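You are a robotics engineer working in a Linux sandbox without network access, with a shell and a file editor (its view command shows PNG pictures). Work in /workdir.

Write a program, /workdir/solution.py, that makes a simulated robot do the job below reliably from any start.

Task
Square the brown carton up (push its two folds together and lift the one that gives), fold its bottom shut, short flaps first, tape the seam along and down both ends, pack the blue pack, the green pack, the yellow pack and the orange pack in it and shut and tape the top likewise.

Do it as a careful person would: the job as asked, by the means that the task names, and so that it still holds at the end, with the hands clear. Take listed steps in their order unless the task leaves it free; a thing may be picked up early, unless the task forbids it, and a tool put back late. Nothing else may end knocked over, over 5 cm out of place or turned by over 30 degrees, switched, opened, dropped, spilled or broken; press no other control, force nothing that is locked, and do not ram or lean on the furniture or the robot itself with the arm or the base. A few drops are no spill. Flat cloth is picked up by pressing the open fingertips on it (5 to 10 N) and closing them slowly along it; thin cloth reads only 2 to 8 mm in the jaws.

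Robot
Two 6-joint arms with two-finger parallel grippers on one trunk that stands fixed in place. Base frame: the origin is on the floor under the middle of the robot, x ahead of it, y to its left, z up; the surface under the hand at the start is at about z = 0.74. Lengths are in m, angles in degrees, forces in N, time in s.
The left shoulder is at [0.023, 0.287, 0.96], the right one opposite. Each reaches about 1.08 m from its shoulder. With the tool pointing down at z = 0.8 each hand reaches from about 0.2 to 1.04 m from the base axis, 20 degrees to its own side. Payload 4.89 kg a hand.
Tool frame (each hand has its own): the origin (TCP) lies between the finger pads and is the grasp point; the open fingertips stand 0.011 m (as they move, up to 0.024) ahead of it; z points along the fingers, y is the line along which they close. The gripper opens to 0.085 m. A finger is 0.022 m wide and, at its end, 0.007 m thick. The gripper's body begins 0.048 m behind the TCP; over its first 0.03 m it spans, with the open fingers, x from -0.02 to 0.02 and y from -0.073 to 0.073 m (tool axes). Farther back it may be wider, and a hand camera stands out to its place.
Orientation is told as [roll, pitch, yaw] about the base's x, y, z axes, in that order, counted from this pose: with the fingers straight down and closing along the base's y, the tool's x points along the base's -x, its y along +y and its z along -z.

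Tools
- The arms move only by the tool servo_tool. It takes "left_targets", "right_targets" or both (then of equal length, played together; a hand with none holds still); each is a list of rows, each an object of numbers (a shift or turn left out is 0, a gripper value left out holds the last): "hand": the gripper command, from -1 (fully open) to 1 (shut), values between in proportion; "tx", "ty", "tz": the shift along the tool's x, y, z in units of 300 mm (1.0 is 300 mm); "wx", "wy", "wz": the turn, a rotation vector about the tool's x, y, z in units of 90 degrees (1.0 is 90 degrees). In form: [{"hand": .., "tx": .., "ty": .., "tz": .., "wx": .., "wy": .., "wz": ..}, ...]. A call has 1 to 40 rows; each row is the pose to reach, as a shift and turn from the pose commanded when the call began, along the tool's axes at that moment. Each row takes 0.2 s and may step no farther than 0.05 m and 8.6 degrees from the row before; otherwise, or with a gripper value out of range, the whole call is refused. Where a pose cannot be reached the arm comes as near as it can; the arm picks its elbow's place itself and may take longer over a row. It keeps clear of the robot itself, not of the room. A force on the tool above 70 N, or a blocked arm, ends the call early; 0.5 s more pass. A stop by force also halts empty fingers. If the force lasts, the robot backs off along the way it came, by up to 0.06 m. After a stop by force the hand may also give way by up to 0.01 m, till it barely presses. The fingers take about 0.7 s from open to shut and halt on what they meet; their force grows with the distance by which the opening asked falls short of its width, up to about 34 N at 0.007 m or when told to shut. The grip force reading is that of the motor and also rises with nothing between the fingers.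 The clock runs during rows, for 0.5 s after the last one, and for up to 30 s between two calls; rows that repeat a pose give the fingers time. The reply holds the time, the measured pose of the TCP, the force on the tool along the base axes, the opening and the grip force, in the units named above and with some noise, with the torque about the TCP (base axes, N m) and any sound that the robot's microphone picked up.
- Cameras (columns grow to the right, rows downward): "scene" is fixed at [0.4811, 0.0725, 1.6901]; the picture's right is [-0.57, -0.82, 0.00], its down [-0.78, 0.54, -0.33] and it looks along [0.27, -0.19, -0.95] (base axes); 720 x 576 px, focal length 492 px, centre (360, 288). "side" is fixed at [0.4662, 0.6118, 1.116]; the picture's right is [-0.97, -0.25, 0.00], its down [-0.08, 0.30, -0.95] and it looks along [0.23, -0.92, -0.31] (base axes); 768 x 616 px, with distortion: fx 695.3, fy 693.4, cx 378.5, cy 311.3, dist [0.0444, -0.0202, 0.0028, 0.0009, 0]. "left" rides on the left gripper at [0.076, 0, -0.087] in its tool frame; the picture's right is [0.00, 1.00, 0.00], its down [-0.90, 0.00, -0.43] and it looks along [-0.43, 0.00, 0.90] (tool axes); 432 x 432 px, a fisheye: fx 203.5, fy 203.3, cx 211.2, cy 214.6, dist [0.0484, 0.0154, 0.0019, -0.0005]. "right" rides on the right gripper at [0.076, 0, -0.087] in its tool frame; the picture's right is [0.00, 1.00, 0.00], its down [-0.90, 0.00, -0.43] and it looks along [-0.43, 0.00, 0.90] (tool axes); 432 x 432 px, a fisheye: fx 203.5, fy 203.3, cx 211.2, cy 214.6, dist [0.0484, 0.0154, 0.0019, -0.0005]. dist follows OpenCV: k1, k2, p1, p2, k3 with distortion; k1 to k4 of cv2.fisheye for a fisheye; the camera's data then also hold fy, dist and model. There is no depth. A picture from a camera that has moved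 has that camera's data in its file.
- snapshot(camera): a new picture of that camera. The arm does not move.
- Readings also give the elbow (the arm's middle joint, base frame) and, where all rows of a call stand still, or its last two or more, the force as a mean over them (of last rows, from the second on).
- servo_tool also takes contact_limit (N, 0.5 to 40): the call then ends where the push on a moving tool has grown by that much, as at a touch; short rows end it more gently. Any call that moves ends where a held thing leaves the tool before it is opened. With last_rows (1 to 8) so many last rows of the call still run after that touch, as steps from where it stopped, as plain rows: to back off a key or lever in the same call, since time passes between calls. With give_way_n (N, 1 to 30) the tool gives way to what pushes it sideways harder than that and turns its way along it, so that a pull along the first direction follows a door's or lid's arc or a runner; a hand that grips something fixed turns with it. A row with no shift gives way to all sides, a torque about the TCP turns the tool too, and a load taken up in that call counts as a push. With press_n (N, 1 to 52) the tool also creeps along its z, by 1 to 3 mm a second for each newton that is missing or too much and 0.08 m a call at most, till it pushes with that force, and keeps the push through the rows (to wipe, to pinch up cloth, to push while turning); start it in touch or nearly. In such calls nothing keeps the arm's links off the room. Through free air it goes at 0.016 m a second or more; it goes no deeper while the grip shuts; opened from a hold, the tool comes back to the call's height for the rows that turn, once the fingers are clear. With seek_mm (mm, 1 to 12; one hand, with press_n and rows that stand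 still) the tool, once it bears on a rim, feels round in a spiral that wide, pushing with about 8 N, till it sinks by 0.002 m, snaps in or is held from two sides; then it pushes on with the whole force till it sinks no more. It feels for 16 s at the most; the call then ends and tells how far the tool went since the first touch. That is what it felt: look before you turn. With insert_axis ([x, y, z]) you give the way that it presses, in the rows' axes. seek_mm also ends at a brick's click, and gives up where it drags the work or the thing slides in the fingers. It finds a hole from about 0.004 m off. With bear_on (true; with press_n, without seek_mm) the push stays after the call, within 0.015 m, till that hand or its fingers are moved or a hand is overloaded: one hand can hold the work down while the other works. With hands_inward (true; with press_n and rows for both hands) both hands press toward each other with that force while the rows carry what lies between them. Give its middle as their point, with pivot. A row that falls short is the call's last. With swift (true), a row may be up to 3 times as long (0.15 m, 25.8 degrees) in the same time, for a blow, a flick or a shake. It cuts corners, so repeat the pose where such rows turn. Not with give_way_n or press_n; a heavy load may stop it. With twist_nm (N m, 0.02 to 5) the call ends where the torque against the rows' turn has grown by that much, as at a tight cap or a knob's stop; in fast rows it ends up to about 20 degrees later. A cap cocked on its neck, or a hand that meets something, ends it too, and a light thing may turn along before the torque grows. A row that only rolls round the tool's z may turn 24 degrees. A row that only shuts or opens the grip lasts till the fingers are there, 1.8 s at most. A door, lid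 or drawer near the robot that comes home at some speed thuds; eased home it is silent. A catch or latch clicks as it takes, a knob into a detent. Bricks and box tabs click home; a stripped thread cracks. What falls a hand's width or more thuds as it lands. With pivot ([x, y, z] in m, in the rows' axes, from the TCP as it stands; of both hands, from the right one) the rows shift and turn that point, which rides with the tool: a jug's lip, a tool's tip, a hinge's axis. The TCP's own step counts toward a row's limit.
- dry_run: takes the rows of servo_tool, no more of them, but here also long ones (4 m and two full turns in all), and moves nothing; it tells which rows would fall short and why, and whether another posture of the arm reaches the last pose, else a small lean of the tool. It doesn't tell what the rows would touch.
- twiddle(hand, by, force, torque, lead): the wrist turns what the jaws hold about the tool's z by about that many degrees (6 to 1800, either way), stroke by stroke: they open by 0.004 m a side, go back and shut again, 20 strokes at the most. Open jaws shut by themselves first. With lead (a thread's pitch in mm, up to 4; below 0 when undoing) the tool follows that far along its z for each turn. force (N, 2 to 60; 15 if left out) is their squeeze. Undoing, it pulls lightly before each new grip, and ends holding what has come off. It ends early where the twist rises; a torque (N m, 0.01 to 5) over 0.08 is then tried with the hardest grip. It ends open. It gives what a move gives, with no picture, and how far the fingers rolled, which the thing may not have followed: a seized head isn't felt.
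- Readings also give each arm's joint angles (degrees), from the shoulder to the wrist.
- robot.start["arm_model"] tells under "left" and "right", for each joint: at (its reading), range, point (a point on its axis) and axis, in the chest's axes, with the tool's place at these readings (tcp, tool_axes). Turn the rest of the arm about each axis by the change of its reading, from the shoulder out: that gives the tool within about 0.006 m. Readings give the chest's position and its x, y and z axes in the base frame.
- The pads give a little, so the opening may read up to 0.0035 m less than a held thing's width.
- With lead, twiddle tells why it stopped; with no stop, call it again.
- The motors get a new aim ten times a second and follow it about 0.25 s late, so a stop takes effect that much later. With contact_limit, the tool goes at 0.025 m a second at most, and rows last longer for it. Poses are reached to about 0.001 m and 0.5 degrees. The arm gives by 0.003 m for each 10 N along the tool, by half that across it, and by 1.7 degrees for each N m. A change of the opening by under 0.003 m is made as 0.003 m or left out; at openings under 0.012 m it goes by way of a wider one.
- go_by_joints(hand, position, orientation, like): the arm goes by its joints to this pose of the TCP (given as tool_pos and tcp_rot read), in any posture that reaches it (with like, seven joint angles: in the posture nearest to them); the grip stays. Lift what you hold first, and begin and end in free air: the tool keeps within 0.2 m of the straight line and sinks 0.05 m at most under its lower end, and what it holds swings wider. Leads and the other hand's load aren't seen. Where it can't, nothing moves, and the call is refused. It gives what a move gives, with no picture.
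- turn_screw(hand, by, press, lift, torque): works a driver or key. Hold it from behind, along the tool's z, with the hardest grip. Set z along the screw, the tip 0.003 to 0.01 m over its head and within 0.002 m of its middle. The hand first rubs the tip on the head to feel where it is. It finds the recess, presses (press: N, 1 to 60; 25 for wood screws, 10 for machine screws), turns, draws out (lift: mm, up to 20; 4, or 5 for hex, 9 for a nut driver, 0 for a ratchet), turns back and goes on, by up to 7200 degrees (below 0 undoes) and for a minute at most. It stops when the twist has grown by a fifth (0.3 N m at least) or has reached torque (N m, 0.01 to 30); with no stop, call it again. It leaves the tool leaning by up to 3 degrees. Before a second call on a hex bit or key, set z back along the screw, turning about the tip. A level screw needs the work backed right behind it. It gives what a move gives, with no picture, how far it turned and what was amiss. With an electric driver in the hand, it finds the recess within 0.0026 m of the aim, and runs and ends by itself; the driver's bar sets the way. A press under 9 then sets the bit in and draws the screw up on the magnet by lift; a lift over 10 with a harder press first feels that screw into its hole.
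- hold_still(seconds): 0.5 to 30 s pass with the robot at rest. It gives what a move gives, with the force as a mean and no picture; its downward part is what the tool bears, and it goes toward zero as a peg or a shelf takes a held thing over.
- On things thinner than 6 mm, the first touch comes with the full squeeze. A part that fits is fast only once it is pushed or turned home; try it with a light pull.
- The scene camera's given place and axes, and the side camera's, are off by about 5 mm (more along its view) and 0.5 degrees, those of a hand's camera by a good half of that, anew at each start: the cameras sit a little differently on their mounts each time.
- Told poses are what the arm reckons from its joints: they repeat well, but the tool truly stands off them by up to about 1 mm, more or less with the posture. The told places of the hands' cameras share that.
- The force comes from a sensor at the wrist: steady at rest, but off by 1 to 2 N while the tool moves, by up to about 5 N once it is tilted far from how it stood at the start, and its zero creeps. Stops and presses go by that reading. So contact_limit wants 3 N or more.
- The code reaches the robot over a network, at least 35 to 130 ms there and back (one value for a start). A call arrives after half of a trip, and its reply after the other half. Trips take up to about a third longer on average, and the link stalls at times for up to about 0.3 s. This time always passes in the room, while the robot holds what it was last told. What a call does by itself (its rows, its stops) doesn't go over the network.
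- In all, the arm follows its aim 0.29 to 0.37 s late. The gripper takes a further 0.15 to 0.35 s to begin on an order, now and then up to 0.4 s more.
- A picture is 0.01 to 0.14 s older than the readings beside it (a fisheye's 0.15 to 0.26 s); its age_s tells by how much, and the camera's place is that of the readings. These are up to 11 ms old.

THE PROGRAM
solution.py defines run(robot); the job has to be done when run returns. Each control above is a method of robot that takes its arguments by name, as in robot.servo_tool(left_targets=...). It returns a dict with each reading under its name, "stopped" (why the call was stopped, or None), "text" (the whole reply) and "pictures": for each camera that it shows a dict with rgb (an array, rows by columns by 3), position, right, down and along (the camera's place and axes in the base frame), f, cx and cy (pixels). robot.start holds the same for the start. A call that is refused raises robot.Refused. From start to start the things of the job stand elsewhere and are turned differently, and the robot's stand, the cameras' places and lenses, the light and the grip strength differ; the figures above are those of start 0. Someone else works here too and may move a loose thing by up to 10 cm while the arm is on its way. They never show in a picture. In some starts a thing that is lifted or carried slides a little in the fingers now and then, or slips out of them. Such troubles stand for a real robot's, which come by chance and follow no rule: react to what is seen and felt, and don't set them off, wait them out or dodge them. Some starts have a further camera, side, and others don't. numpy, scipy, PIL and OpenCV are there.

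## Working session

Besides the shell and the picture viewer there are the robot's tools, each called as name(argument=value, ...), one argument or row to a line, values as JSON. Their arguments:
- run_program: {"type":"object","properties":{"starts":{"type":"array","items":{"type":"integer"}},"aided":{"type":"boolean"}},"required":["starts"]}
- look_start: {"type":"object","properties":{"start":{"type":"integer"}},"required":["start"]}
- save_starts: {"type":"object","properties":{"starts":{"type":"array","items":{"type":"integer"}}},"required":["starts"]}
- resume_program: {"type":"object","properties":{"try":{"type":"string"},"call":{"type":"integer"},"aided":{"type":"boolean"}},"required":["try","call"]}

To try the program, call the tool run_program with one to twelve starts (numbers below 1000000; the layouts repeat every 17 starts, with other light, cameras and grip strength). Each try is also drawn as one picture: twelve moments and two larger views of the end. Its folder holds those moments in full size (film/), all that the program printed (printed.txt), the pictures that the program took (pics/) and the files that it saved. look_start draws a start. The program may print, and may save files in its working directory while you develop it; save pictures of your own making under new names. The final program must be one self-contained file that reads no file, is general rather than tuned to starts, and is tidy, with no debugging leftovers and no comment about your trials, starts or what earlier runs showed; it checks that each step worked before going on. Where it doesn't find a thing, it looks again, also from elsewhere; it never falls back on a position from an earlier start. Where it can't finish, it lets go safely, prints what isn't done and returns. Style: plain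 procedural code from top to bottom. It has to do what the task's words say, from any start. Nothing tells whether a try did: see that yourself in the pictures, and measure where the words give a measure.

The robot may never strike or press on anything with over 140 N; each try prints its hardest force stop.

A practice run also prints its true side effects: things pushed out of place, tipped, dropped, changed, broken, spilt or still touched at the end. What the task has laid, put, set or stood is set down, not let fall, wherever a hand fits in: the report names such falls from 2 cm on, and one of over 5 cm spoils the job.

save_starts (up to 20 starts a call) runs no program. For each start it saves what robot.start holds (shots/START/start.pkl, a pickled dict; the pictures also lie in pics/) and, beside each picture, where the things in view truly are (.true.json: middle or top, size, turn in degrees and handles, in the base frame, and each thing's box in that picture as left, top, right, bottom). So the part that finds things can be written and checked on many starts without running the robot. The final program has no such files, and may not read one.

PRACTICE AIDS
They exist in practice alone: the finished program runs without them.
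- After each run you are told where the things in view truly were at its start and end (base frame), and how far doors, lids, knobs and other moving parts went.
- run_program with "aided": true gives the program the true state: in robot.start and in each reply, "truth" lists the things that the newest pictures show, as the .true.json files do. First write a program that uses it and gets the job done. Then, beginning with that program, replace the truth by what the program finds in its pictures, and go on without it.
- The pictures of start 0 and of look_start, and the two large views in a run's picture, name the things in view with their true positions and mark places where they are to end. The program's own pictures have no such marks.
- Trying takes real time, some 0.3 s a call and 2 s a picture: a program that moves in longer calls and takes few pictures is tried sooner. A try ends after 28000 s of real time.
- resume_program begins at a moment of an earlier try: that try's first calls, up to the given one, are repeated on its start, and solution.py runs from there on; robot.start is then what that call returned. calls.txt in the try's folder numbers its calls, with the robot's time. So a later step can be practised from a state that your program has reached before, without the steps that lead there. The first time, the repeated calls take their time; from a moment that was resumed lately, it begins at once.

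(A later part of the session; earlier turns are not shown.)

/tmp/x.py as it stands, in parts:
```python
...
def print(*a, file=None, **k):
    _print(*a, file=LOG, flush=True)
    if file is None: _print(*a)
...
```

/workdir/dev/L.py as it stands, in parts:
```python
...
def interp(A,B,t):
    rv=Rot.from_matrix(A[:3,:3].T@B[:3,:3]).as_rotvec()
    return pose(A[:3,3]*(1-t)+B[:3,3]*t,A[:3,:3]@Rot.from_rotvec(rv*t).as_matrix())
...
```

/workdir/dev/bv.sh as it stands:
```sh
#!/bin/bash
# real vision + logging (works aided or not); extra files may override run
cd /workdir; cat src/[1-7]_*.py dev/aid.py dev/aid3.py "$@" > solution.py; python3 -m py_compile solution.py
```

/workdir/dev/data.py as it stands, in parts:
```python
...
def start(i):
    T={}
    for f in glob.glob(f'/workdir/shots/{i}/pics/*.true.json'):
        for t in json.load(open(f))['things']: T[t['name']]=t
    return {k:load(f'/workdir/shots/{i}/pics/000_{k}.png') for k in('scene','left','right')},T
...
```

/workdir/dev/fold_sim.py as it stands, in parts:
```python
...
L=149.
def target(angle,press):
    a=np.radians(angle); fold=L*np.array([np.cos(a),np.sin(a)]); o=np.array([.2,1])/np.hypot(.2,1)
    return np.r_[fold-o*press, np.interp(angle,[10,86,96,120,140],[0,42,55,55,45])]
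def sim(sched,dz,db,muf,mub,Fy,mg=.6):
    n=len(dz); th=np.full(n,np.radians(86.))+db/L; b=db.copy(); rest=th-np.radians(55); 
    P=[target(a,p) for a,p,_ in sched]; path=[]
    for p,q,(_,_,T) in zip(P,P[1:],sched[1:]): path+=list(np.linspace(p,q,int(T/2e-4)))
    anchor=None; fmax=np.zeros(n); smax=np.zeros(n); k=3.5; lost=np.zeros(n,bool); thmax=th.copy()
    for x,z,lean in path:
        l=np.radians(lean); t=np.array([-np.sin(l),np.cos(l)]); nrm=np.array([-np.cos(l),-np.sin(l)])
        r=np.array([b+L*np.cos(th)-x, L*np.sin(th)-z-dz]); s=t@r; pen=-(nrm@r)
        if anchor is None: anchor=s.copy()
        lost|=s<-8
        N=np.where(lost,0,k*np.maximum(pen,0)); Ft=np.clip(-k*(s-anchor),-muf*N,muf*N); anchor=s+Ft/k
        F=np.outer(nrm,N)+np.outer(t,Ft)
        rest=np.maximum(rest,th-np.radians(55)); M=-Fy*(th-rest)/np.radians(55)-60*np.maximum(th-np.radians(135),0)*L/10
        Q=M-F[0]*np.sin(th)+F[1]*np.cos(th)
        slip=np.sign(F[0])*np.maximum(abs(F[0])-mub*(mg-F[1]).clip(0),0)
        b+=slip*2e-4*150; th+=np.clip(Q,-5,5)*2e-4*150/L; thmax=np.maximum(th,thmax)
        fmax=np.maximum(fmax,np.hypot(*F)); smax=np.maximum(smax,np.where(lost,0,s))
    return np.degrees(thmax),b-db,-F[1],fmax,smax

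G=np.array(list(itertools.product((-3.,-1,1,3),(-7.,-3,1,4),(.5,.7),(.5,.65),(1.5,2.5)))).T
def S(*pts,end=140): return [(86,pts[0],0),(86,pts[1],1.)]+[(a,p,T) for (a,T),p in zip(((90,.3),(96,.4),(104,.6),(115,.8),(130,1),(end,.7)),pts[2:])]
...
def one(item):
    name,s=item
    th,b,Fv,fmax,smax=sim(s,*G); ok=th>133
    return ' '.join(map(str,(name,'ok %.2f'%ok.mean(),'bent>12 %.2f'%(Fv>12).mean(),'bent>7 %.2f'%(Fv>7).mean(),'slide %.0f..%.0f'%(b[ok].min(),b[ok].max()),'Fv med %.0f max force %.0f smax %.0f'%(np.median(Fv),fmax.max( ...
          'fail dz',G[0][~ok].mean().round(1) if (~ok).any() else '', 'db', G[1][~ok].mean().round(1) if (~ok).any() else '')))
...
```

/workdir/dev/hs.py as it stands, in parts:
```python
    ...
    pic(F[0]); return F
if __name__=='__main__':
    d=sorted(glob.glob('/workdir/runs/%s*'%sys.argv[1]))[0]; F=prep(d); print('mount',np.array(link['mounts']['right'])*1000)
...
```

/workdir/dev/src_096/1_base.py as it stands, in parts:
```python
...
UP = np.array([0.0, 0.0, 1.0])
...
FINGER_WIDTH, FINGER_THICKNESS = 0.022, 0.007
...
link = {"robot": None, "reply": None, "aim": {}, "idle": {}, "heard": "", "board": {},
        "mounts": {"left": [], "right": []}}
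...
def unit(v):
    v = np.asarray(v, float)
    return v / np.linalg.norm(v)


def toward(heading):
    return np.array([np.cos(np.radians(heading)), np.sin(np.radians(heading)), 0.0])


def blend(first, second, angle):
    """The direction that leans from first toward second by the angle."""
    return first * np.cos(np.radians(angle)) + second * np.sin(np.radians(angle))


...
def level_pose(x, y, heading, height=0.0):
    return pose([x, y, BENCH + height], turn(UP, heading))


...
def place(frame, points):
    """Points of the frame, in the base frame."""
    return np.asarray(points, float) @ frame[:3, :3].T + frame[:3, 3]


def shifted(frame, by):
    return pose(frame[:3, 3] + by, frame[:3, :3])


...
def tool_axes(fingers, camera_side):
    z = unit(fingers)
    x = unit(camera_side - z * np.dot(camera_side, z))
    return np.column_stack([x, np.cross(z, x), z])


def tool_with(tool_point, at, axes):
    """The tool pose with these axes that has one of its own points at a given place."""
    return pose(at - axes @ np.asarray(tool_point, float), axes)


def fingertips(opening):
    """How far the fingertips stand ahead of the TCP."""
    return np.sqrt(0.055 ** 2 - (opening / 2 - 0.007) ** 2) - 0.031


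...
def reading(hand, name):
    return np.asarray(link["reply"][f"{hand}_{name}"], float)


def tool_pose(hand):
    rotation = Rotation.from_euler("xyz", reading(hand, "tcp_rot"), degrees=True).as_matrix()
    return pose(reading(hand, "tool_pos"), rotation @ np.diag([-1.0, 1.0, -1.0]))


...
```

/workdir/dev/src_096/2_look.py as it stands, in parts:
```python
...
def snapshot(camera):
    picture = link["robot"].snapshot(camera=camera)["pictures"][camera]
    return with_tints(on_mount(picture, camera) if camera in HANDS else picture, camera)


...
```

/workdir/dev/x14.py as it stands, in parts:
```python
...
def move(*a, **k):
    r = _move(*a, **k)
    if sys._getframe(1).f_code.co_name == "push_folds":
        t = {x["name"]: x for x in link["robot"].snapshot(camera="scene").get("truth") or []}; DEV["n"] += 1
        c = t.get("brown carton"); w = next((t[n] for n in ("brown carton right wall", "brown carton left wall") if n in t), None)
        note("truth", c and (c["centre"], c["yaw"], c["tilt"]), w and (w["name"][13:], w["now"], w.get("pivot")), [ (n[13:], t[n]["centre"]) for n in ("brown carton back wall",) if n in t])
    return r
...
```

run_program(
  starts=[182,161,135],
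  aided=true,
)

```text
start 182: the program ran to its end; ended at 105 s after 54 calls; force stops 0; side effects: none; picture: runs/097_start182/film.png
truly, at the start (base frame, m): brown carton middle [0.741, -0.242, 0.742], turned -88.0 degrees; blue pack middle [0.645, -0.05, 0.757], turned 126.0 degrees; brown carton inside top [0.699, -0.243, 0.818], turned -88.0 degrees; green pack middle [0.749, -0.062, 0.755], turned 92.0 degrees; yellow pack middle [0.87, -0.078, 0.753], turned -127.0 degrees; orange pack middle [0.8, 0.068, 0.754], turned -160.0 degrees; brown carton back bottom flap middle [0.66, -0.394, 0.751], turned to 0.0 degrees (shut 90.0, open 0.0); brown carton right bottom flap middle [0.664, -0.424, 0.744], turned to -0.0 degrees (shut 90.0, open 0.0); brown carton back wall middle [0.746, -0.391, 0.751], turned to 178.0 degrees (shut 90.0, open 0.0); brown carton right wall middle [0.747, -0.422, 0.744], turned to 2.0 degrees (shut 90.0, open 0.0); brown carton front bottom flap middle [0.654, -0.245, 0.742], turned to 0.0 degrees (shut 90.0, open 0.0); brown carton left bottom flap middle [0.657, -0.214, 0.748], turned to 0.0 degrees (shut 90.0, open 0.0); brown carton right top flap middle [0.829, -0.419, 0.744], turned to -0.0 degrees (shut 90.0, open 0.0); brown carton back top flap middle [0.832, -0.389, 0.751], turned to 0.0 degrees (shut 90.0, open 0.0); red tape gun middle [0.77, -0.635, 0.769], turned -7.0 degrees; brown carton left wall middle [0.74, -0.212, 0.748], turned to 2.0 degrees (shut 90.0, open 0.0)
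truly, at the end (base frame, m): blue pack middle [0.645, -0.05, 0.757], turned 126.0 degrees; brown carton inside top [0.593, -0.317, 0.818], turned -91.0 degrees; green pack middle [0.749, -0.062, 0.755], turned 92.0 degrees; yellow pack middle [0.87, -0.078, 0.753], turned -127.0 degrees; orange pack middle [0.8, 0.068, 0.754], turned -160.0 degrees; brown carton back wall middle [0.634, -0.343, 0.893], turned to 100.1 degrees (shut 90.0, open 0.0); brown carton back bottom flap middle [0.548, -0.342, 0.893], turned to 0.0 degrees (shut 90.0, open 0.0); brown carton back top flap middle [0.721, -0.344, 0.893], turned to 0.0 degrees (shut 90.0, open 0.0); brown carton right wall middle [0.633, -0.437, 0.817], turned to 79.9 degrees (shut 90.0, open 0.0); brown carton right bottom flap middle [0.551, -0.436, 0.817], turned to 0.1 degrees (shut 90.0, open 0.0); brown carton right top flap middle [0.716, -0.438, 0.817], turned to -0.0 degrees (shut 90.0, open 0.0); brown carton left wall middle [0.636, -0.223, 0.818], turned to 79.9 degrees (shut 90.0, open 0.0); brown carton left bottom flap middle [0.553, -0.222, 0.818], turned to 0.0 degrees (shut 90.0, open 0.0); brown carton left top flap middle [0.718, -0.224, 0.818], turned to 0.0 degrees (shut 90.0, open 0.0); brown carton front bottom flap middle [0.548, -0.316, 0.742], turned to 0.2 degrees (shut 90.0, open 0.0); brown carton front top flap middle [0.721, -0.318, 0.742], turned to 0.1 degrees (shut 90.0, open 0.0)
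truly, parts that move: brown carton back bottom flap turns from 90 (shut) to 0 (open) degrees: 0 at the start, 0 to 0 on the way, 0 at the end; brown carton right bottom flap turns from 90 (shut) to 0 (open) degrees: -0 at the start, -0 to 0.1 on the way, 0.1 at the end; brown carton back wall turns from 90 (shut) to 0 (open) degrees: 178 at the start, 45 to 178 on the way, 100.1 at the end; brown carton right wall turns from 90 (shut) to 0 (open) degrees: 2 at the start, 2 to 135.1 on the way, 79.9 at the end; brown carton front bottom flap turns from 90 (shut) to 0 (open) degrees: 0 at the start, 0 to 0.2 on the way, 0.2 at the end; brown carton left bottom flap turns from 90 (shut) to 0 (open) degrees: 0 at the start, 0 to 0 on the way, 0 at the end; brown carton right top flap turns from 90 (shut) to 0 (open) degrees: -0 at the start, -0 to -0 on the way, -0 at the end; brown carton back top flap turns from 90 (shut) to 0 (open) degrees: 0 at the start, 0 to 0 on the way, 0 at the end
True

start 161: the program ran to its end; ended at 101 s after 53 calls; force stops 0; side effects: none; picture: runs/097_start161/film.png
truly, at the start (base frame, m): brown carton middle [0.712, -0.146, 0.742], turned -68.0 degrees; blue pack middle [0.622, 0.172, 0.757], turned -162.0 degrees; brown carton inside top [0.673, -0.161, 0.818], turned -68.0 degrees; green pack middle [0.869, 0.078, 0.755], turned -129.0 degrees; yellow pack middle [0.765, 0.087, 0.753], turned -147.0 degrees; orange pack middle [0.78, 0.195, 0.754], turned -38.0 degrees; brown carton front bottom flap middle [0.632, -0.178, 0.742], turned to 0.0 degrees (shut 90.0, open 0.0); brown carton left bottom flap middle [0.624, -0.149, 0.748], turned to 0.0 degrees (shut 90.0, open 0.0); brown carton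 back bottom flap middle [0.688, -0.317, 0.751], turned to 0.0 degrees (shut 90.0, open 0.0); brown carton right bottom flap middle [0.703, -0.343, 0.744], turned to -0.0 degrees (shut 90.0, open 0.0); brown carton left wall middle [0.7, -0.118, 0.748], turned to 2.0 degrees (shut 90.0, open 0.0); brown carton back wall middle [0.768, -0.284, 0.751], turned to 178.0 degrees (shut 90.0, open 0.0); brown carton right wall middle [0.78, -0.312, 0.744], turned to 2.0 degrees (shut 90.0, open 0.0); brown carton left top flap middle [0.777, -0.087, 0.748], turned to 0.0 degrees (shut 90.0, open 0.0); brown carton front top flap middle [0.792, -0.113, 0.742], turned to 0.0 degrees (shut 90.0, open 0.0); brown carton back top flap middle [0.848, -0.252, 0.751], turned to 0.0 degrees (shut 90.0, open 0.0)
truly, at the end (base frame, m): brown carton middle [0.623, -0.138, 0.742], turned -88.0 degrees; blue pack middle [0.622, 0.172, 0.757], turned -162.0 degrees; brown carton inside top [0.581, -0.139, 0.818], turned -88.0 degrees; green pack middle [0.869, 0.078, 0.755], turned -129.0 degrees; yellow pack middle [0.765, 0.087, 0.753], turned -147.0 degrees; orange pack middle [0.78, 0.195, 0.754], turned -38.0 degrees; brown carton back wall middle [0.624, -0.159, 0.894], turned to 98.1 degrees (shut 90.0, open 0.0); brown carton back bottom flap middle [0.537, -0.161, 0.894], turned to 0.0 degrees (shut 90.0, open 0.0); brown carton back top flap middle [0.71, -0.156, 0.894], turned to 0.0 degrees (shut 90.0, open 0.0); brown carton right wall middle [0.627, -0.255, 0.818], turned to 81.9 degrees (shut 90.0, open 0.0); brown carton right bottom flap middle [0.544, -0.258, 0.817], turned to 0.0 degrees (shut 90.0, open 0.0); brown carton right top flap middle [0.709, -0.252,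 0.817], turned to -0.0 degrees (shut 90.0, open 0.0); brown carton left wall middle [0.62, -0.041, 0.818], turned to 81.9 degrees (shut 90.0, open 0.0); brown carton left bottom flap middle [0.537, -0.044, 0.818], turned to 0.0 degrees (shut 90.0, open 0.0); brown carton left top flap middle [0.702, -0.039, 0.818], turned to 0.0 degrees (shut 90.0, open 0.0); brown carton front bottom flap middle [0.537, -0.14, 0.742], turned to 0.6 degrees (shut 90.0, open 0.0)
truly, parts that move: brown carton front bottom flap turns from 90 (shut) to 0 (open) degrees: 0 at the start, 0 to 0.6 on the way, 0.6 at the end; brown carton left bottom flap turns from 90 (shut) to 0 (open) degrees: 0 at the start, 0 to 0 on the way, 0 at the end; brown carton back bottom flap turns from 90 (shut) to 0 (open) degrees: 0 at the start, 0 to 0 on the way, 0 at the end; brown carton right bottom flap turns from 90 (shut) to 0 (open) degrees: -0 at the start, -0 to -0 on the way, 0 at the end; brown carton left wall turns from 90 (shut) to 0 (open) degrees: 2 at the start, 2 to 135 on the way, 81.9 at the end; brown carton back wall turns from 90 (shut) to 0 (open) degrees: 178 at the start, 45 to 178 on the way, 98.1 at the end; brown carton right wall turns from 90 (shut) to 0 (open) degrees: 2 at the start, 2 to 135 on the way, 81.9 at the end; brown carton left top flap turns from 90 (shut) to 0 (open) degrees: 0 at the start, 0 to 0 on the way, 0 at the end
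True

start 135: the program ran to its end; ended at 105 s after 55 calls; force stops 0; side effects: none; picture: runs/097_start135/film.png
truly, at the start (base frame, m): brown carton middle [0.785, -0.122, 0.742], turned -69.0 degrees; blue pack middle [0.665, 0.065, 0.757], turned -115.0 degrees; brown carton inside top [0.745, -0.137, 0.818], turned -69.0 degrees; green pack middle [0.795, 0.107, 0.755], turned -18.0 degrees; yellow pack middle [0.938, 0.098, 0.753], turned 48.0 degrees; orange pack middle [0.743, 0.206, 0.754], turned 43.0 degrees; brown carton back bottom flap middle [0.758, -0.293, 0.751], turned to 0.0 degrees (shut 90.0, open 0.0); brown carton front bottom flap middle [0.704, -0.153, 0.742], turned to 0.0 degrees (shut 90.0, open 0.0); brown carton right bottom flap middle [0.772, -0.32, 0.744], turned to -0.0 degrees (shut 90.0, open 0.0); brown carton left bottom flap middle [0.697, -0.124, 0.748], turned to 0.0 degrees (shut 90.0, open 0.0); brown carton back wall middle [0.838, -0.262, 0.751], turned to 178.0 degrees (shut 90.0, open 0.0); brown carton right wall middle [0.849, -0.29, 0.744], turned to 2.0 degrees (shut 90.0, open 0.0); brown carton left wall middle [0.774, -0.094, 0.748], turned to 2.0 degrees (shut 90.0, open 0.0); brown carton back top flap middle [0.919, -0.231, 0.751], turned to 0.0 degrees (shut 90.0, open 0.0); brown carton right top flap middle [0.926, -0.26, 0.744], turned to -0.0 degrees (shut 90.0, open 0.0); brown carton front top flap middle [0.865, -0.091, 0.742], turned to 0.0 degrees (shut 90.0, open 0.0)
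truly, at the end (base frame, m): brown carton middle [0.674, -0.204, 0.742], turned -90.0 degrees; blue pack middle [0.665, 0.065, 0.757], turned -115.0 degrees; brown carton inside top [0.632, -0.204, 0.818], turned -90.0 degrees; green pack middle [0.795, 0.107, 0.755], turned -18.0 degrees; yellow pack middle [0.938, 0.098, 0.753], turned 48.0 degrees; orange pack middle [0.743, 0.206, 0.754], turned 43.0 degrees; brown carton back wall middle [0.675, -0.232, 0.893], turned to 101.0 degrees (shut 90.0, open 0.0); brown carton back bottom flap middle [0.588, -0.233, 0.893], turned to 0.0 degrees (shut 90.0, open 0.0); brown carton back top flap middle [0.761, -0.232, 0.893], turned to 0.0 degrees (shut 90.0, open 0.0); brown carton right wall middle [0.675, -0.325, 0.817], turned to 79.0 degrees (shut 90.0, open 0.0); brown carton right bottom flap middle [0.593, -0.325, 0.817], turned to 0.0 degrees (shut 90.0, open 0.0); brown carton right top flap middle [0.758, -0.324, 0.817], turned to -0.0 degrees (shut 90.0, open 0.0); brown carton left wall middle [0.674, -0.111, 0.818], turned to 79.0 degrees (shut 90.0, open 0.0); brown carton left bottom flap middle [0.591, -0.112, 0.818], turned to 0.0 degrees (shut 90.0, open 0.0); brown carton left top flap middle [0.756, -0.111, 0.818], turned to 0.0 degrees (shut 90.0, open 0.0); brown carton front bottom flap middle [0.588, -0.204, 0.742], turned to 0.2 degrees (shut 90.0, open 0.0)
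truly, parts that move: brown carton back bottom flap turns from 90 (shut) to 0 (open) degrees: 0 at the start, 0 to 0 on the way, 0 at the end; brown carton front bottom flap turns from 90 (shut) to 0 (open) degrees: 0 at the start, 0 to 0.2 on the way, 0.2 at the end; brown carton right bottom flap turns from 90 (shut) to 0 (open) degrees: -0 at the start, -0 to -0 on the way, 0 at the end; brown carton left bottom flap turns from 90 (shut) to 0 (open) degrees: 0 at the start, 0 to 0 on the way, 0 at the end; brown carton back wall turns from 90 (shut) to 0 (open) degrees: 178 at the start, 45 to 178 on the way, 101 at the end; brown carton right wall turns from 90 (shut) to 0 (open) degrees: 2 at the start, 2 to 135.1 on the way, 79 at the end; brown carton left wall turns from 90 (shut) to 0 (open) degrees: 2 at the start, 2 to 135.1 on the way, 79 at the end; brown carton back top flap turns from 90 (shut) to 0 (open) degrees: 0 at the start, 0 to 0 on the way, 0 at the end
True
```

```bash
cd /workdir && for s in 182 161 135; do echo == $s; grep -A1 "push_folds" runs/097_start$s/moves.txt | grep -v "^--" | sed -E 's/ t[0-9]+ push_folds:([0-9]+) [^|]*\|/ L\1/; s/g0\.[0-9]+//g' | cut -c1-200 | sed -n 5,18p; grep "carton flat" runs/097_start$s/moves.txt | tail -1; done
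cat > dev/x15.py <<'E'
def run(robot):
    link.update(robot=robot, reply=robot.start)
    for cam in ("scene", "right"):
        r = robot.snapshot(camera=cam)
        _print(cam, [(t["name"][13:], t.get("centre"), t.get("yaw"), t.get("tilt"), t.get("now")) for t in r["truth"] if t["name"] in ("brown carton", "brown carton right wall", "brown carton left wall", "brown carton back wall")])
    _print({k: v for k, v in robot.start.items() if k.endswith(("tool_pos", "wrist_force"))})
E
bash dev/bv.sh dev/x15.py
```

```text
== 182
   >> 39 truth None ('right wall', 2.0, [0.632, -0.379, 0.743]) [('back wall', [0.633, -0.424, 0.751])]
40 L982 l [0.6288, -0.158, 0.766] F[0.4, 27.7, 5.0]  r [0.6312, -0.539, 0.7631] F[-0.8, -28.4, 0.5]  
   >> 41 truth None ('right wall', 2.6, [0.633, -0.379, 0.744]) [('back wall', [0.633, -0.424, 0.752])]
42 L985 l [0.6276, -0.2144, 0.7675] F[1.0, 10.9, 0.5]  r [0.6322, -0.4522, 0.9092] F[-1.1, -6.5, 14.2]  
   >> 43 truth None ('right wall', 91.5, [0.633, -0.446, 0.743]) [('back wall', [0.632, -0.344, 0.9])]
44 L987 l [0.6271, -0.2083, 0.7677] F[1.3, 0.8, 1.1]  r [0.6323, -0.4514, 0.9042] F[-0.2, -2.3, 4.7]  
   >> 45 truth None ('right wall', 91.3, [0.633, -0.446, 0.743]) [('back wall', [0.632, -0.337, 0.895])]
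46 L988 l [0.6288, 0.0112, 0.9874] F[1.8, 0.2, 0.9]  r [0.6319, -0.4509, 0.9029] F[0.1, -1.5, 2.8]  
   >> 47 truth None ('right wall', 91.9, [0.633, -0.446, 0.743]) [('back wall', [0.632, -0.336, 0.895])]
48 L989 l [0.6289, 0.0112, 0.9881] F[1.5, -0.1, 1.0]  r [0.6345, -0.3275, 0.8599] F[-1.3, -13.3, 25.5]  
   >> 49 truth None ('right wall', 135.1, [0.633, -0.424, 0.743]) [('back wall', [0.636, -0.212, 0.851])]
50 L992 l [0.6294, 0.0112, 0.9878] F[1.3, 0.0, 1.1]  r [0.6322, -0.441, 0.9119] F[-0.1, -0.4, -0.2]  
   >> 51 truth None ('right wall', 82.3, [0.634, -0.422, 0.743]) [('back wall', [0.635, -0.337, 0.894])]
52 L993 l [0.6294, 0.0112, 0.9878] F[1.5, 0.3, 0.9]  r [0.6322, -0.4411, 0.9411] F[-0.1, -0.4, -0.5]  
   >> 34 carton flat 0.68 [ 0.6328 -0.353 ] -90.6 | moved 11.7 -3.0 h-0.6 | err 0.8 -4.0 h-0.6 slots 1.00 {'right wall': 2.0}
== 161
   >> 37 truth ([0.619, -0.107, 0.742], -87.0, 0) ('right wall', 2.0, [0.624, -0.211, 0.743]) [('back wall', [0.626, -0.256, 0.751])]
38 L982 l [0.6094, 0.0118, 0.766] F[-2.4, 25.7, 4.3]  r [0.628, -0.3679, 0.762] F[0.6, -27.5, 1.2]  
   >> 39 truth ([0.62, -0.103, 0.742], -88.0, 0) ('right wall', 2.0, [0.624, -0.208, 0.743]) [('back wall', [0.626, -0.252, 0.751])]
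40 L985 l [0.6107, -0.0442, 0.7671] F[-0.6, 7.8, -0.7]  r [0.6255, -0.2823, 0.9098] F[-0.2, -3.0, 14.2]  
   >> 41 truth ([0.622, -0.169, 0.746], -87.0, 2) ('right wall', 90.4, [0.629, -0.274, 0.743]) [('back wall', [0.623, -0.174, 0.9])]
42 L987 l [0.6101, -0.0382, 0.7676] F[-0.1, -1.2, 0.4]  r [0.6254, -0.2819, 0.9033] F[1.0, 1.0, 1.8]  
   >> 43 truth ([0.622, -0.168, 0.742], -87.0, 0) ('right wall', 90.6, [0.628, -0.273, 0.744]) [('back wall', [0.621, -0.167, 0.896])]
44 L988 l [0.6041, 0.1818, 0.9884] F[-0.2, -1.2, 0.1]  r [0.625, -0.2816, 0.903] F[0.5, 1.2, 1.2]  
   >> 45 truth ([0.622, -0.168, 0.742], -87.0, 1) ('right wall', 90.8, [0.628, -0.273, 0.744]) [('back wall', [0.621, -0.166, 0.896])]
46 L989 l [0.604, 0.1814, 0.9884] F[-0.2, -1.1, 0.0]  r [0.6218, -0.1549, 0.8549] F[-1.1, -0.8, 10.6]  
   >> 47 truth ([0.624, -0.141, 0.742], -88.0, 0) ('right wall', 135.0, [0.627, -0.246, 0.743]) [('back wall', [0.62, -0.035, 0.851])]
48 L992 l [0.6042, 0.1814, 0.9883] F[0.0, -1.2, 0.3]  r [0.6219, -0.1665, 0.8651] F[-0.1, 2.0, -1.6]  stopped in row 3 (right hand): the held thing left the tool; the commanded pose is now the
49 L992 l [0.6042, 0.1814, 0.9883] F[0.0, -1.2, -0.1]  r [0.624, -0.2703, 0.9122] F[0.8, 2.5, -2.3]  
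   >> 50 truth ([0.623, -0.138, 0.742], -88.0, 0) ('right wall', 81.9, [0.626, -0.243, 0.743]) [('back wall', [0.624, -0.158, 0.894])]
   >> 32 carton flat 0.68 [ 0.6218 -0.1827] -88.4 | moved 4.7 -12.8 h1.6 | err -1.2 -0.9 h-1.4 slots 1.00 {'right wall': 2.0}
== 135
   >> 40 truth ([0.674, -0.162, 0.742], -90.0, 0) ('right wall', 2.0, [0.673, -0.267, 0.743]) [('back wall', [0.673, -0.312, 0.751])]
41 L982 l [0.6658, -0.045, 0.7661] F[0.8, 25.2, 5.3]  r [0.6728, -0.4258, 0.7632] F[1.0, -27.2, -0.1]  
   >> 42 truth ([0.674, -0.16, 0.742], -90.0, 0) ('right wall', 2.0, [0.674, -0.265, 0.744]) [('back wall', [0.674, -0.31, 0.751])]
43 L985 l [0.6652, -0.1013, 0.7671] F[0.3, 8.0, -0.7]  r [0.6736, -0.3397, 0.9097] F[-1.8, -5.7, 12.4]  
   >> 44 truth ([0.673, -0.227, 0.746], -90.0, 2) ('right wall', 90.6, [0.673, -0.332, 0.743]) [('back wall', [0.673, -0.231, 0.9])]
45 L987 l [0.6651, -0.0952, 0.7678] F[1.2, -0.4, 0.8]  r [0.6735, -0.3389, 0.9052] F[-0.7, -3.0, 4.3]  
   >> 46 truth ([0.673, -0.226, 0.742], -90.0, 0) ('right wall', 89.8, [0.673, -0.331, 0.743]) [('back wall', [0.673, -0.226, 0.895])]
47 L988 l [0.6648, 0.1255, 0.9873] F[1.5, 0.1, 0.6]  r [0.6732, -0.3384, 0.904] F[-0.1, -2.9, 2.6]  
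   >> 48 truth ([0.673, -0.225, 0.742], -90.0, 0) ('right wall', 90.3, [0.673, -0.33, 0.743]) [('back wall', [0.673, -0.225, 0.895])]
49 L989 l [0.6641, 0.1251, 0.9876] F[1.2, 0.2, 0.6]  r [0.6739, -0.2148, 0.8603] F[-2.6, -12.6, 23.6]  
   >> 50 truth ([0.675, -0.206, 0.742], -90.0, 0) ('right wall', 135.1, [0.675, -0.311, 0.743]) [('back wall', [0.674, -0.1, 0.851])]
51 L992 l [0.6646, 0.1249, 0.9873] F[1.3, 0.3, 0.7]  r [0.6726, -0.3284, 0.9123] F[-1.2, -0.8, 0.7]  
   >> 52 truth ([0.674, -0.204, 0.742], -90.0, 0) ('right wall', 81.9, [0.675, -0.309, 0.743]) [('back wall', [0.675, -0.225, 0.894])]
53 L993 l [0.6646, 0.1251, 0.9872] F[1.3, 0.0, 0.6]  r [0.673, -0.3281, 0.9421] F[-1.3, -0.9, 0.3]  
   >> 35 carton flat 0.70 [ 0.6727 -0.2392] -90.0 | moved 7.7 -9.3 h0.0 | err -1.3 -2.3 h0.0 slots 1.00 {'right wall': 2.0}
```

resume_program(
  try="096_start182",
  call=43,
  aided=true,
)

```text
start 182: the program ran to its end; ended at 94 s after 2 calls; force stops 0; side effects: pk carton right is still touched; pk carton back is still touched; pk carton left is still touched; pk carton left bottom is still touched; picture: runs/098_start182/film.png
truly, at the start (base frame, m): brown carton middle [0.741, -0.242, 0.742], turned -88.0 degrees; blue pack middle [0.645, -0.05, 0.757], turned 126.0 degrees; brown carton inside top [0.699, -0.243, 0.818], turned -88.0 degrees; green pack middle [0.749, -0.062, 0.755], turned 92.0 degrees; yellow pack middle [0.87, -0.078, 0.753], turned -127.0 degrees; orange pack middle [0.8, 0.068, 0.754], turned -160.0 degrees; brown carton back bottom flap middle [0.66, -0.394, 0.751], turned to 0.0 degrees (shut 90.0, open 0.0); brown carton right bottom flap middle [0.664, -0.424, 0.744], turned to -0.0 degrees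 (shut 90.0, open 0.0); brown carton back wall middle [0.746, -0.391, 0.751], turned to 178.0 degrees (shut 90.0, open 0.0); brown carton right wall middle [0.747, -0.422, 0.744], turned to 2.0 degrees (shut 90.0, open 0.0); brown carton front bottom flap middle [0.654, -0.245, 0.742], turned to 0.0 degrees (shut 90.0, open 0.0); brown carton left bottom flap middle [0.657, -0.214, 0.748], turned to 0.0 degrees (shut 90.0, open 0.0); brown carton right top flap middle [0.829, -0.419, 0.744], turned to -0.0 degrees (shut 90.0, open 0.0); brown carton back top flap middle [0.832, -0.389, 0.751], turned to 0.0 degrees (shut 90.0, open 0.0); red tape gun middle [0.77, -0.635, 0.769], turned -7.0 degrees; brown carton left wall middle [0.74, -0.212, 0.748], turned to 2.0 degrees (shut 90.0, open 0.0)
truly, at the end (base frame, m): brown carton middle [0.631, -0.338, 0.746], turned -90.0 degrees; blue pack middle [0.645, -0.05, 0.757], turned 126.0 degrees; brown carton inside top [0.589, -0.342, 0.823], turned -90.0 degrees; green pack middle [0.749, -0.062, 0.755], turned 92.0 degrees; yellow pack middle [0.87, -0.078, 0.753], turned -127.0 degrees; orange pack middle [0.8, 0.068, 0.754], turned -160.0 degrees; brown carton left wall middle [0.63, -0.234, 0.828], turned to 91.0 degrees (shut 90.0, open 0.0); brown carton right wall middle [0.632, -0.447, 0.819], turned to 91.0 degrees (shut 90.0, open 0.0); brown carton left bottom flap middle [0.548, -0.234, 0.828], turned to 0.3 degrees (shut 90.0, open 0.0); brown carton back wall middle [0.631, -0.342, 0.9], turned to 89.0 degrees (shut 90.0, open 0.0); brown carton left top flap middle [0.713, -0.233, 0.828], turned to 0.0 degrees (shut 90.0, open 0.0); brown carton right top flap middle [0.714, -0.446, 0.818], turned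 to -0.0 degrees (shut 90.0, open 0.0); brown carton right bottom flap middle [0.549, -0.447, 0.818], turned to 0.0 degrees (shut 90.0, open 0.0); brown carton back top flap middle [0.717, -0.342, 0.9], turned to 0.0 degrees (shut 90.0, open 0.0); brown carton back bottom flap middle [0.545, -0.343, 0.9], turned to 0.0 degrees (shut 90.0, open 0.0); brown carton front bottom flap middle [0.545, -0.339, 0.746], turned to 0.1 degrees (shut 90.0, open 0.0)
truly, parts that move: brown carton back bottom flap turns from 90 (shut) to 0 (open) degrees: 0 at the start, 0 to 0 on the way, 0 at the end; brown carton right bottom flap turns from 90 (shut) to 0 (open) degrees: -0 at the start, -0 to -0 on the way, 0 at the end; brown carton back wall turns from 90 (shut) to 0 (open) degrees: 178 at the start, 89 to 178 on the way, 89 at the end; brown carton right wall turns from 90 (shut) to 0 (open) degrees: 2 at the start, 2 to 91 on the way, 91 at the end; brown carton front bottom flap turns from 90 (shut) to 0 (open) degrees: 0 at the start, 0 to 0.1 on the way, 0.1 at the end; brown carton left bottom flap turns from 90 (shut) to 0 (open) degrees: 0 at the start, 0 to 0.3 on the way, 0.3 at the end; brown carton right top flap turns from 90 (shut) to 0 (open) degrees: -0 at the start, -0 to -0 on the way, -0 at the end; brown carton back top flap turns from 90 (shut) to 0 (open) degrees: 0 at the start, 0 to 0 on the way, 0 at the end
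scene [('', [0.631, -0.338, 0.746], -90.0, 3, None), ('left wall', [0.63, -0.233, 0.828], None, None, 90.9), ('right wall', [0.632, -0.447, 0.819], None, None, 90.9), ('back wall', [0.631, -0.342, 0.9], None, None, 89.1)]
right [('', [0.631, -0.338, 0.746], -90.0, 3, None), ('left wall', [0.63, -0.234, 0.828], None, None, 91.0), ('right wall', [0.632, -0.447, 0.819], None, None, 91.0), ('back wall', [0.631, -0.342, 0.9], None, None, 89.0)]
{'left_tool_pos': [0.6257, -0.2118, 0.7675], 'left_wrist_force': [0.4, 9.9, 0.6], 'right_tool_pos': [0.6333, -0.4499, 0.9101], 'right_wrist_force': [-1.5, -6.7, 14.7]}
```

resume_program(
  try="096_start182",
  call=45,
  aided=true,
)

```text
start 182: the program ran to its end; ended at 98 s after 2 calls; force stops 0; side effects: pk carton right is still touched; picture: runs/099_start182/film.png
truly, at the start (base frame, m): brown carton middle [0.741, -0.242, 0.742], turned -88.0 degrees; blue pack middle [0.645, -0.05, 0.757], turned 126.0 degrees; brown carton inside top [0.699, -0.243, 0.818], turned -88.0 degrees; green pack middle [0.749, -0.062, 0.755], turned 92.0 degrees; yellow pack middle [0.87, -0.078, 0.753], turned -127.0 degrees; orange pack middle [0.8, 0.068, 0.754], turned -160.0 degrees; brown carton back bottom flap middle [0.66, -0.394, 0.751], turned to 0.0 degrees (shut 90.0, open 0.0); brown carton right bottom flap middle [0.664, -0.424, 0.744], turned to -0.0 degrees (shut 90.0, open 0.0); brown carton back wall middle [0.746, -0.391, 0.751], turned to 178.0 degrees (shut 90.0, open 0.0); brown carton right wall middle [0.747, -0.422, 0.744], turned to 2.0 degrees (shut 90.0, open 0.0); brown carton front bottom flap middle [0.654, -0.245, 0.742], turned to 0.0 degrees (shut 90.0, open 0.0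); brown carton left bottom flap middle [0.657, -0.214, 0.748], turned to 0.0 degrees (shut 90.0, open 0.0); brown carton right top flap middle [0.829, -0.419, 0.744], turned to -0.0 degrees (shut 90.0, open 0.0); brown carton back top flap middle [0.832, -0.389, 0.751], turned to 0.0 degrees (shut 90.0, open 0.0); red tape gun middle [0.77, -0.635, 0.769], turned -7.0 degrees; brown carton left wall middle [0.74, -0.212, 0.748], turned to 2.0 degrees (shut 90.0, open 0.0)
truly, at the end (base frame, m): brown carton middle [0.631, -0.337, 0.742], turned -90.0 degrees; blue pack middle [0.645, -0.05, 0.757], turned 126.0 degrees; green pack middle [0.749, -0.062, 0.755], turned 92.0 degrees; yellow pack middle [0.87, -0.078, 0.753], turned -127.0 degrees; orange pack middle [0.8, 0.068, 0.754], turned -160.0 degrees; brown carton right wall middle [0.632, -0.442, 0.819], turned to 90.7 degrees (shut 90.0, open 0.0); brown carton back wall middle [0.631, -0.335, 0.895], turned to 89.3 degrees (shut 90.0, open 0.0); brown carton right top flap middle [0.714, -0.442, 0.819], turned to -0.0 degrees (shut 90.0, open 0.0); brown carton right bottom flap middle [0.549, -0.443, 0.819], turned to 0.0 degrees (shut 90.0, open 0.0); brown carton back top flap middle [0.717, -0.334, 0.895], turned to 0.0 degrees (shut 90.0, open 0.0); brown carton back bottom flap middle [0.544, -0.335, 0.895], turned to 0.0 degrees (shut 90.0, open 0.0); brown carton front top flap middle [0.717, -0.336, 0.742], turned to 0.1 degrees (shut 90.0, open 0.0); brown carton front bottom flap middle [0.544, -0.337, 0.742], turned to 0.1 degrees (shut 90.0, open 0.0); brown carton left wall middle [0.63, -0.229, 0.819], turned to 90.7 degrees (shut 90.0, open 0.0); brown carton left top flap middle [0.712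, -0.228, 0.819], turned to 0.0 degrees (shut 90.0, open 0.0); brown carton left bottom flap middle [0.548, -0.229, 0.819], turned to 0.3 degrees (shut 90.0, open 0.0)
truly, parts that move: brown carton back bottom flap turns from 90 (shut) to 0 (open) degrees: 0 at the start, 0 to 0 on the way, 0 at the end; brown carton right bottom flap turns from 90 (shut) to 0 (open) degrees: -0 at the start, -0 to -0 on the way, 0 at the end; brown carton back wall turns from 90 (shut) to 0 (open) degrees: 178 at the start, 89.1 to 178 on the way, 89.3 at the end; brown carton right wall turns from 90 (shut) to 0 (open) degrees: 2 at the start, 2 to 90.9 on the way, 90.7 at the end; brown carton front bottom flap turns from 90 (shut) to 0 (open) degrees: 0 at the start, 0 to 0.1 on the way, 0.1 at the end; brown carton left bottom flap turns from 90 (shut) to 0 (open) degrees: 0 at the start, 0 to 0.3 on the way, 0.3 at the end; brown carton right top flap turns from 90 (shut) to 0 (open) degrees: -0 at the start, -0 to -0 on the way, -0 at the end; brown carton back top flap turns from 90 (shut) to 0 (open) degrees: 0 at the start, 0 to 0 on the way, 0 at the end
scene [('', [0.631, -0.337, 0.742], -90.0, 0, None), ('right wall', [0.632, -0.442, 0.819], None, None, 90.7), ('back wall', [0.631, -0.335, 0.895], None, None, 89.3), ('left wall', [0.63, -0.229, 0.819], None, None, 90.7)]
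right [('', [0.631, -0.337, 0.742], -90.0, 0, None), ('right wall', [0.632, -0.442, 0.819], None, None, 90.7), ('back wall', [0.631, -0.335, 0.895], None, None, 89.3), ('left wall', [0.63, -0.229, 0.819], None, None, 90.7)]
{'left_tool_pos': [0.625, 0.014, 0.9884], 'left_wrist_force': [0.9, 0.2, 1.4], 'right_tool_pos': [0.6326, -0.4495, 0.903], 'right_wrist_force': [-0.7, -1.7, 1.9]}
```

resume_program(
  try="096_start182",
  call=46,
  aided=true,
)

```text
start 182: the program ran to its end; ended at 103 s after 2 calls; force stops 0; side effects: none; picture: runs/100_start182/film.png
truly, at the start (base frame, m): brown carton middle [0.741, -0.242, 0.742], turned -88.0 degrees; blue pack middle [0.645, -0.05, 0.757], turned 126.0 degrees; brown carton inside top [0.699, -0.243, 0.818], turned -88.0 degrees; green pack middle [0.749, -0.062, 0.755], turned 92.0 degrees; yellow pack middle [0.87, -0.078, 0.753], turned -127.0 degrees; orange pack middle [0.8, 0.068, 0.754], turned -160.0 degrees; brown carton back bottom flap middle [0.66, -0.394, 0.751], turned to 0.0 degrees (shut 90.0, open 0.0); brown carton right bottom flap middle [0.664, -0.424, 0.744], turned to -0.0 degrees (shut 90.0, open 0.0); brown carton back wall middle [0.746, -0.391, 0.751], turned to 178.0 degrees (shut 90.0, open 0.0); brown carton right wall middle [0.747, -0.422, 0.744], turned to 2.0 degrees (shut 90.0, open 0.0); brown carton front bottom flap middle [0.654, -0.245, 0.742], turned to 0.0 degrees (shut 90.0, open 0.0); brown carton left bottom flap middle [0.657, -0.214, 0.748], turned to 0.0 degrees (shut 90.0, open 0.0); brown carton right top flap middle [0.829, -0.419, 0.744], turned to -0.0 degrees (shut 90.0, open 0.0); brown carton back top flap middle [0.832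, -0.389, 0.751], turned to 0.0 degrees (shut 90.0, open 0.0); red tape gun middle [0.77, -0.635, 0.769], turned -7.0 degrees; brown carton left wall middle [0.74, -0.212, 0.748], turned to 2.0 degrees (shut 90.0, open 0.0)
truly, at the end (base frame, m): brown carton middle [0.63, -0.275, 0.742], turned -90.0 degrees; blue pack middle [0.645, -0.05, 0.757], turned 126.0 degrees; brown carton inside top [0.588, -0.275, 0.818], turned -90.0 degrees; green pack middle [0.749, -0.062, 0.755], turned 92.0 degrees; yellow pack middle [0.87, -0.078, 0.753], turned -127.0 degrees; orange pack middle [0.8, 0.068, 0.754], turned -160.0 degrees; brown carton back wall middle [0.631, -0.401, 0.826], turned to 147.4 degrees (shut 90.0, open 0.0); brown carton left wall middle [0.63, -0.232, 0.786], turned to 32.6 degrees (shut 90.0, open 0.0); brown carton back top flap middle [0.718, -0.401, 0.826], turned to 0.0 degrees (shut 90.0, open 0.0); brown carton back bottom flap middle [0.545, -0.402, 0.826], turned to 0.0 degrees (shut 90.0, open 0.0); brown carton left top flap middle [0.712, -0.232, 0.786], turned to 0.0 degrees (shut 90.0, open 0.0); brown carton left bottom flap middle [0.548, -0.233, 0.786], turned to 0.3 degrees (shut 90.0, open 0.0); brown carton right wall middle [0.632, -0.444, 0.783], turned to 32.6 degrees (shut 90.0, open 0.0); brown carton front top flap middle [0.717, -0.274, 0.742], turned to 0.1 degrees (shut 90.0, open 0.0); brown carton front bottom flap middle [0.544, -0.276, 0.742], turned to 0.1 degrees (shut 90.0, open 0.0); brown carton right top flap middle [0.714, -0.444, 0.782], turned to -0.0 degrees (shut 90.0, open 0.0)
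truly, parts that move: brown carton back bottom flap turns from 90 (shut) to 0 (open) degrees: 0 at the start, 0 to 0 on the way, 0 at the end; brown carton right bottom flap turns from 90 (shut) to 0 (open) degrees: -0 at the start, -0 to -0 on the way, 0 at the end; brown carton back wall turns from 90 (shut) to 0 (open) degrees: 178 at the start, 89.1 to 178 on the way, 147.4 at the end; brown carton right wall turns from 90 (shut) to 0 (open) degrees: 2 at the start, 2 to 90.9 on the way, 32.6 at the end; brown carton front bottom flap turns from 90 (shut) to 0 (open) degrees: 0 at the start, 0 to 0.1 on the way, 0.1 at the end; brown carton left bottom flap turns from 90 (shut) to 0 (open) degrees: 0 at the start, 0 to 0.3 on the way, 0.3 at the end; brown carton right top flap turns from 90 (shut) to 0 (open) degrees: -0 at the start, -0 to -0 on the way, -0 at the end; brown carton back top flap turns from 90 (shut) to 0 (open) degrees: 0 at the start, 0 to 0 on the way, 0 at the end
scene [('', [0.63, -0.275, 0.742], -90.0, 0, None), ('back wall', [0.631, -0.401, 0.826], None, None, 147.4), ('left wall', [0.63, -0.232, 0.786], None, None, 32.6), ('right wall', [0.632, -0.444, 0.783], None, None, 32.6)]
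right [('', [0.63, -0.275, 0.742], -90.0, 0, None), ('back wall', [0.631, -0.401, 0.826], None, None, 147.4), ('left wall', [0.63, -0.232, 0.786], None, None, 32.6), ('right wall', [0.632, -0.444, 0.783], None, None, 32.6)]
{'left_tool_pos': [0.6252, 0.0139, 0.9884], 'left_wrist_force': [1.1, 0.4, 1.3], 'right_tool_pos': [0.6325, -0.3225, 0.851], 'right_wrist_force': [0.1, -1.1, 0.3]}
```

```bash
cd /workdir
cat > dev/fold_sim2.py <<'E'
import numpy as np, itertools
from multiprocessing import Pool
exec(open('/workdir/dev/fold_sim.py').read().split('G=np.array')[0].replace('def target(angle,press):','def target(angle,press,lean):').replace('np.interp(angle,[10,86,96,120,140],[0,42,55,55,45])','lean').replace('P=[target(a,p) for a,p,_ in sched]','P=[target(a,p,l) for a,p,l,_ in sched]').replace('(_,_,T) in zip','(_,_,_,T) in zip'))
G=np.array(list(itertools.product((-4.,-2,0,2,4),(-10,-7.,-3,1,4),(.5,.7),(.45,.6),(1.5,2.5)))).T
def S(*pre,tail=((104,8,55,.6),(115,8,55,.8),(130,5,50,1),(141,3,45,.7))): return [(86,5,42,0),(86,6,42,1.),*pre,*tail]
C={"now":S((90,7,47,.3),(96,8,55,.4)),
   "A":S((86,6,55,.6),(90,7,55,.3),(96,8,55,.4)),
   "B":S((86,7,55,.6),(96,8,55,.6)),
   "C":S((86,8,55,.6),(96,8,55,.6)),
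   "D":S((87,8,55,.6),(96,9,55,.6)),
   "E":S((86,7,60,.6),(96,8,60,.6)),
   "F":S((88,7,55,.6),(96,8,55,.6)),
   "G":S((88,9,55,.6),(96,9,55,.6)),
   "H":S((86,9,55,.6),(96,9,55,.6)),
   "I":S((88,8,58,.6),(96,8,58,.6)),
   }
def one(item):
    name,s=item
    th,b,Fv,fmax,smax=sim(s,*G); ok=th>133
    return ' '.join(map(str,(name,'ok %.2f'%ok.mean(),'bent>9 %.2f'%(Fv>9).mean(),'slide %.0f..%.0f'%(b[ok].min(),b[ok].max()),'Fv med %.0f max force %.0f smax %.0f'%(np.median(Fv),fmax.max(),smax.max()),
          'ok by dz',[float(ok[G[0]==z].mean().round(2)) for z in np.unique(G[0])],'db',[float(ok[G[1]==z].mean().round(2)) for z in np.unique(G[1])])))
if __name__=="__main__":
    for l in Pool(4).map(one,C.items()): print(l)
E
time python3 dev/fold_sim2.py
```

```text
now ok 0.84 bent>9 0.84 slide -20..-3 Fv med 19 max force 33 smax 19 ok by dz [1.0, 1.0, 1.0, 0.9, 0.3] db [0.75, 0.75, 0.85, 0.9, 0.95]
A ok 0.84 bent>9 0.84 slide -20..-3 Fv med 19 max force 33 smax 19 ok by dz [1.0, 1.0, 1.0, 0.9, 0.3] db [0.75, 0.75, 0.85, 0.9, 0.95]
B ok 0.84 bent>9 0.84 slide -22..-3 Fv med 19 max force 33 smax 19 ok by dz [1.0, 1.0, 1.0, 0.9, 0.3] db [0.75, 0.75, 0.85, 0.9, 0.95]
C ok 0.84 bent>9 0.84 slide -23..-3 Fv med 18 max force 33 smax 19 ok by dz [1.0, 1.0, 1.0, 0.9, 0.3] db [0.75, 0.75, 0.85, 0.9, 0.95]
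D ok 0.84 bent>9 0.84 slide -23..-3 Fv med 18 max force 36 smax 20 ok by dz [1.0, 1.0, 1.0, 0.9, 0.3] db [0.75, 0.75, 0.85, 0.9, 0.95]
E ok 0.84 bent>9 0.84 slide -22..-3 Fv med 19 max force 35 smax 20 ok by dz [1.0, 1.0, 1.0, 0.9, 0.3] db [0.75, 0.75, 0.85, 0.9, 0.95]
F ok 0.84 bent>9 0.84 slide -21..-3 Fv med 19 max force 33 smax 19 ok by dz [1.0, 1.0, 1.0, 0.9, 0.3] db [0.75, 0.75, 0.85, 0.9, 0.95]
G ok 0.84 bent>9 0.84 slide -25..-3 Fv med 17 max force 36 smax 20 ok by dz [1.0, 1.0, 1.0, 0.9, 0.3] db [0.75, 0.75, 0.85, 0.9, 0.95]
H ok 0.84 bent>9 0.84 slide -25..-3 Fv med 17 max force 37 smax 20 ok by dz [1.0, 1.0, 1.0, 0.9, 0.3] db [0.75, 0.75, 0.85, 0.9, 0.95]
I ok 0.84 bent>9 0.84 slide -23..-3 Fv med 18 max force 35 smax 20 ok by dz [1.0, 1.0, 1.0, 0.9, 0.3] db [0.75, 0.75, 0.85, 0.9, 0.95]
real	0m18.397s
user	0m33.511s
sys	0m0.151s
```

```bash
cd /workdir && cat > dev/x16.py <<'E'
def state(tag):
    r = link["robot"].snapshot(camera="scene")
    _print(tag, tool_pose("right")[:3, 3], reading("right", "wrist_force"), [(t.get("pivot"), t.get("now")) for t in r["truth"] if t["name"] in ("brown carton right wall",)])
def run(robot):
    link.update(robot=robot, reply=robot.start)
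    u = toward(-90.5); hinge, wall, opening = np.array([0.03, 0.003]), 0.149, 0.05
    flat = level_pose(0, 0, -90.5)
    def on_arc(angle, press, lean):
        fold = hinge + wall * toward(angle)[:2] - unit([0.2, 1]) * press
        return tool_with([-FINGER_WIDTH / 2, 0, fingertips(opening) - 0.008], place(flat, [fold[0], 0, fold[1]]) + u * 0.06, tool_axes(blend(-UP, u, lean), u))
    d = tool_pose("right")[:3, 3] - on_arc(86, .006, 42)[:3, 3]; _print(d)
    flat = shifted(flat, d * [1, 1, 0]); link["aim"]["right"] = on_arc(86, .006, 42); link["aim"]["left"] = tool_pose("left")
    state("start")
    for seg in SEGS:
        move(step=0.008, right=[on_arc(a, p / 1000, l) for a, p, l in seg]); state(seg[-1])
SEGS = [[(86, 7, 55)], [(90, 7, 55)], [(96, 8, 55)], [(104, 8, 55)], [(115, 8, 55), (130, 5, 50), (141, 3, 44.5)]]
E
bash dev/bv.sh dev/x16.py
```

```text
(no output)
```

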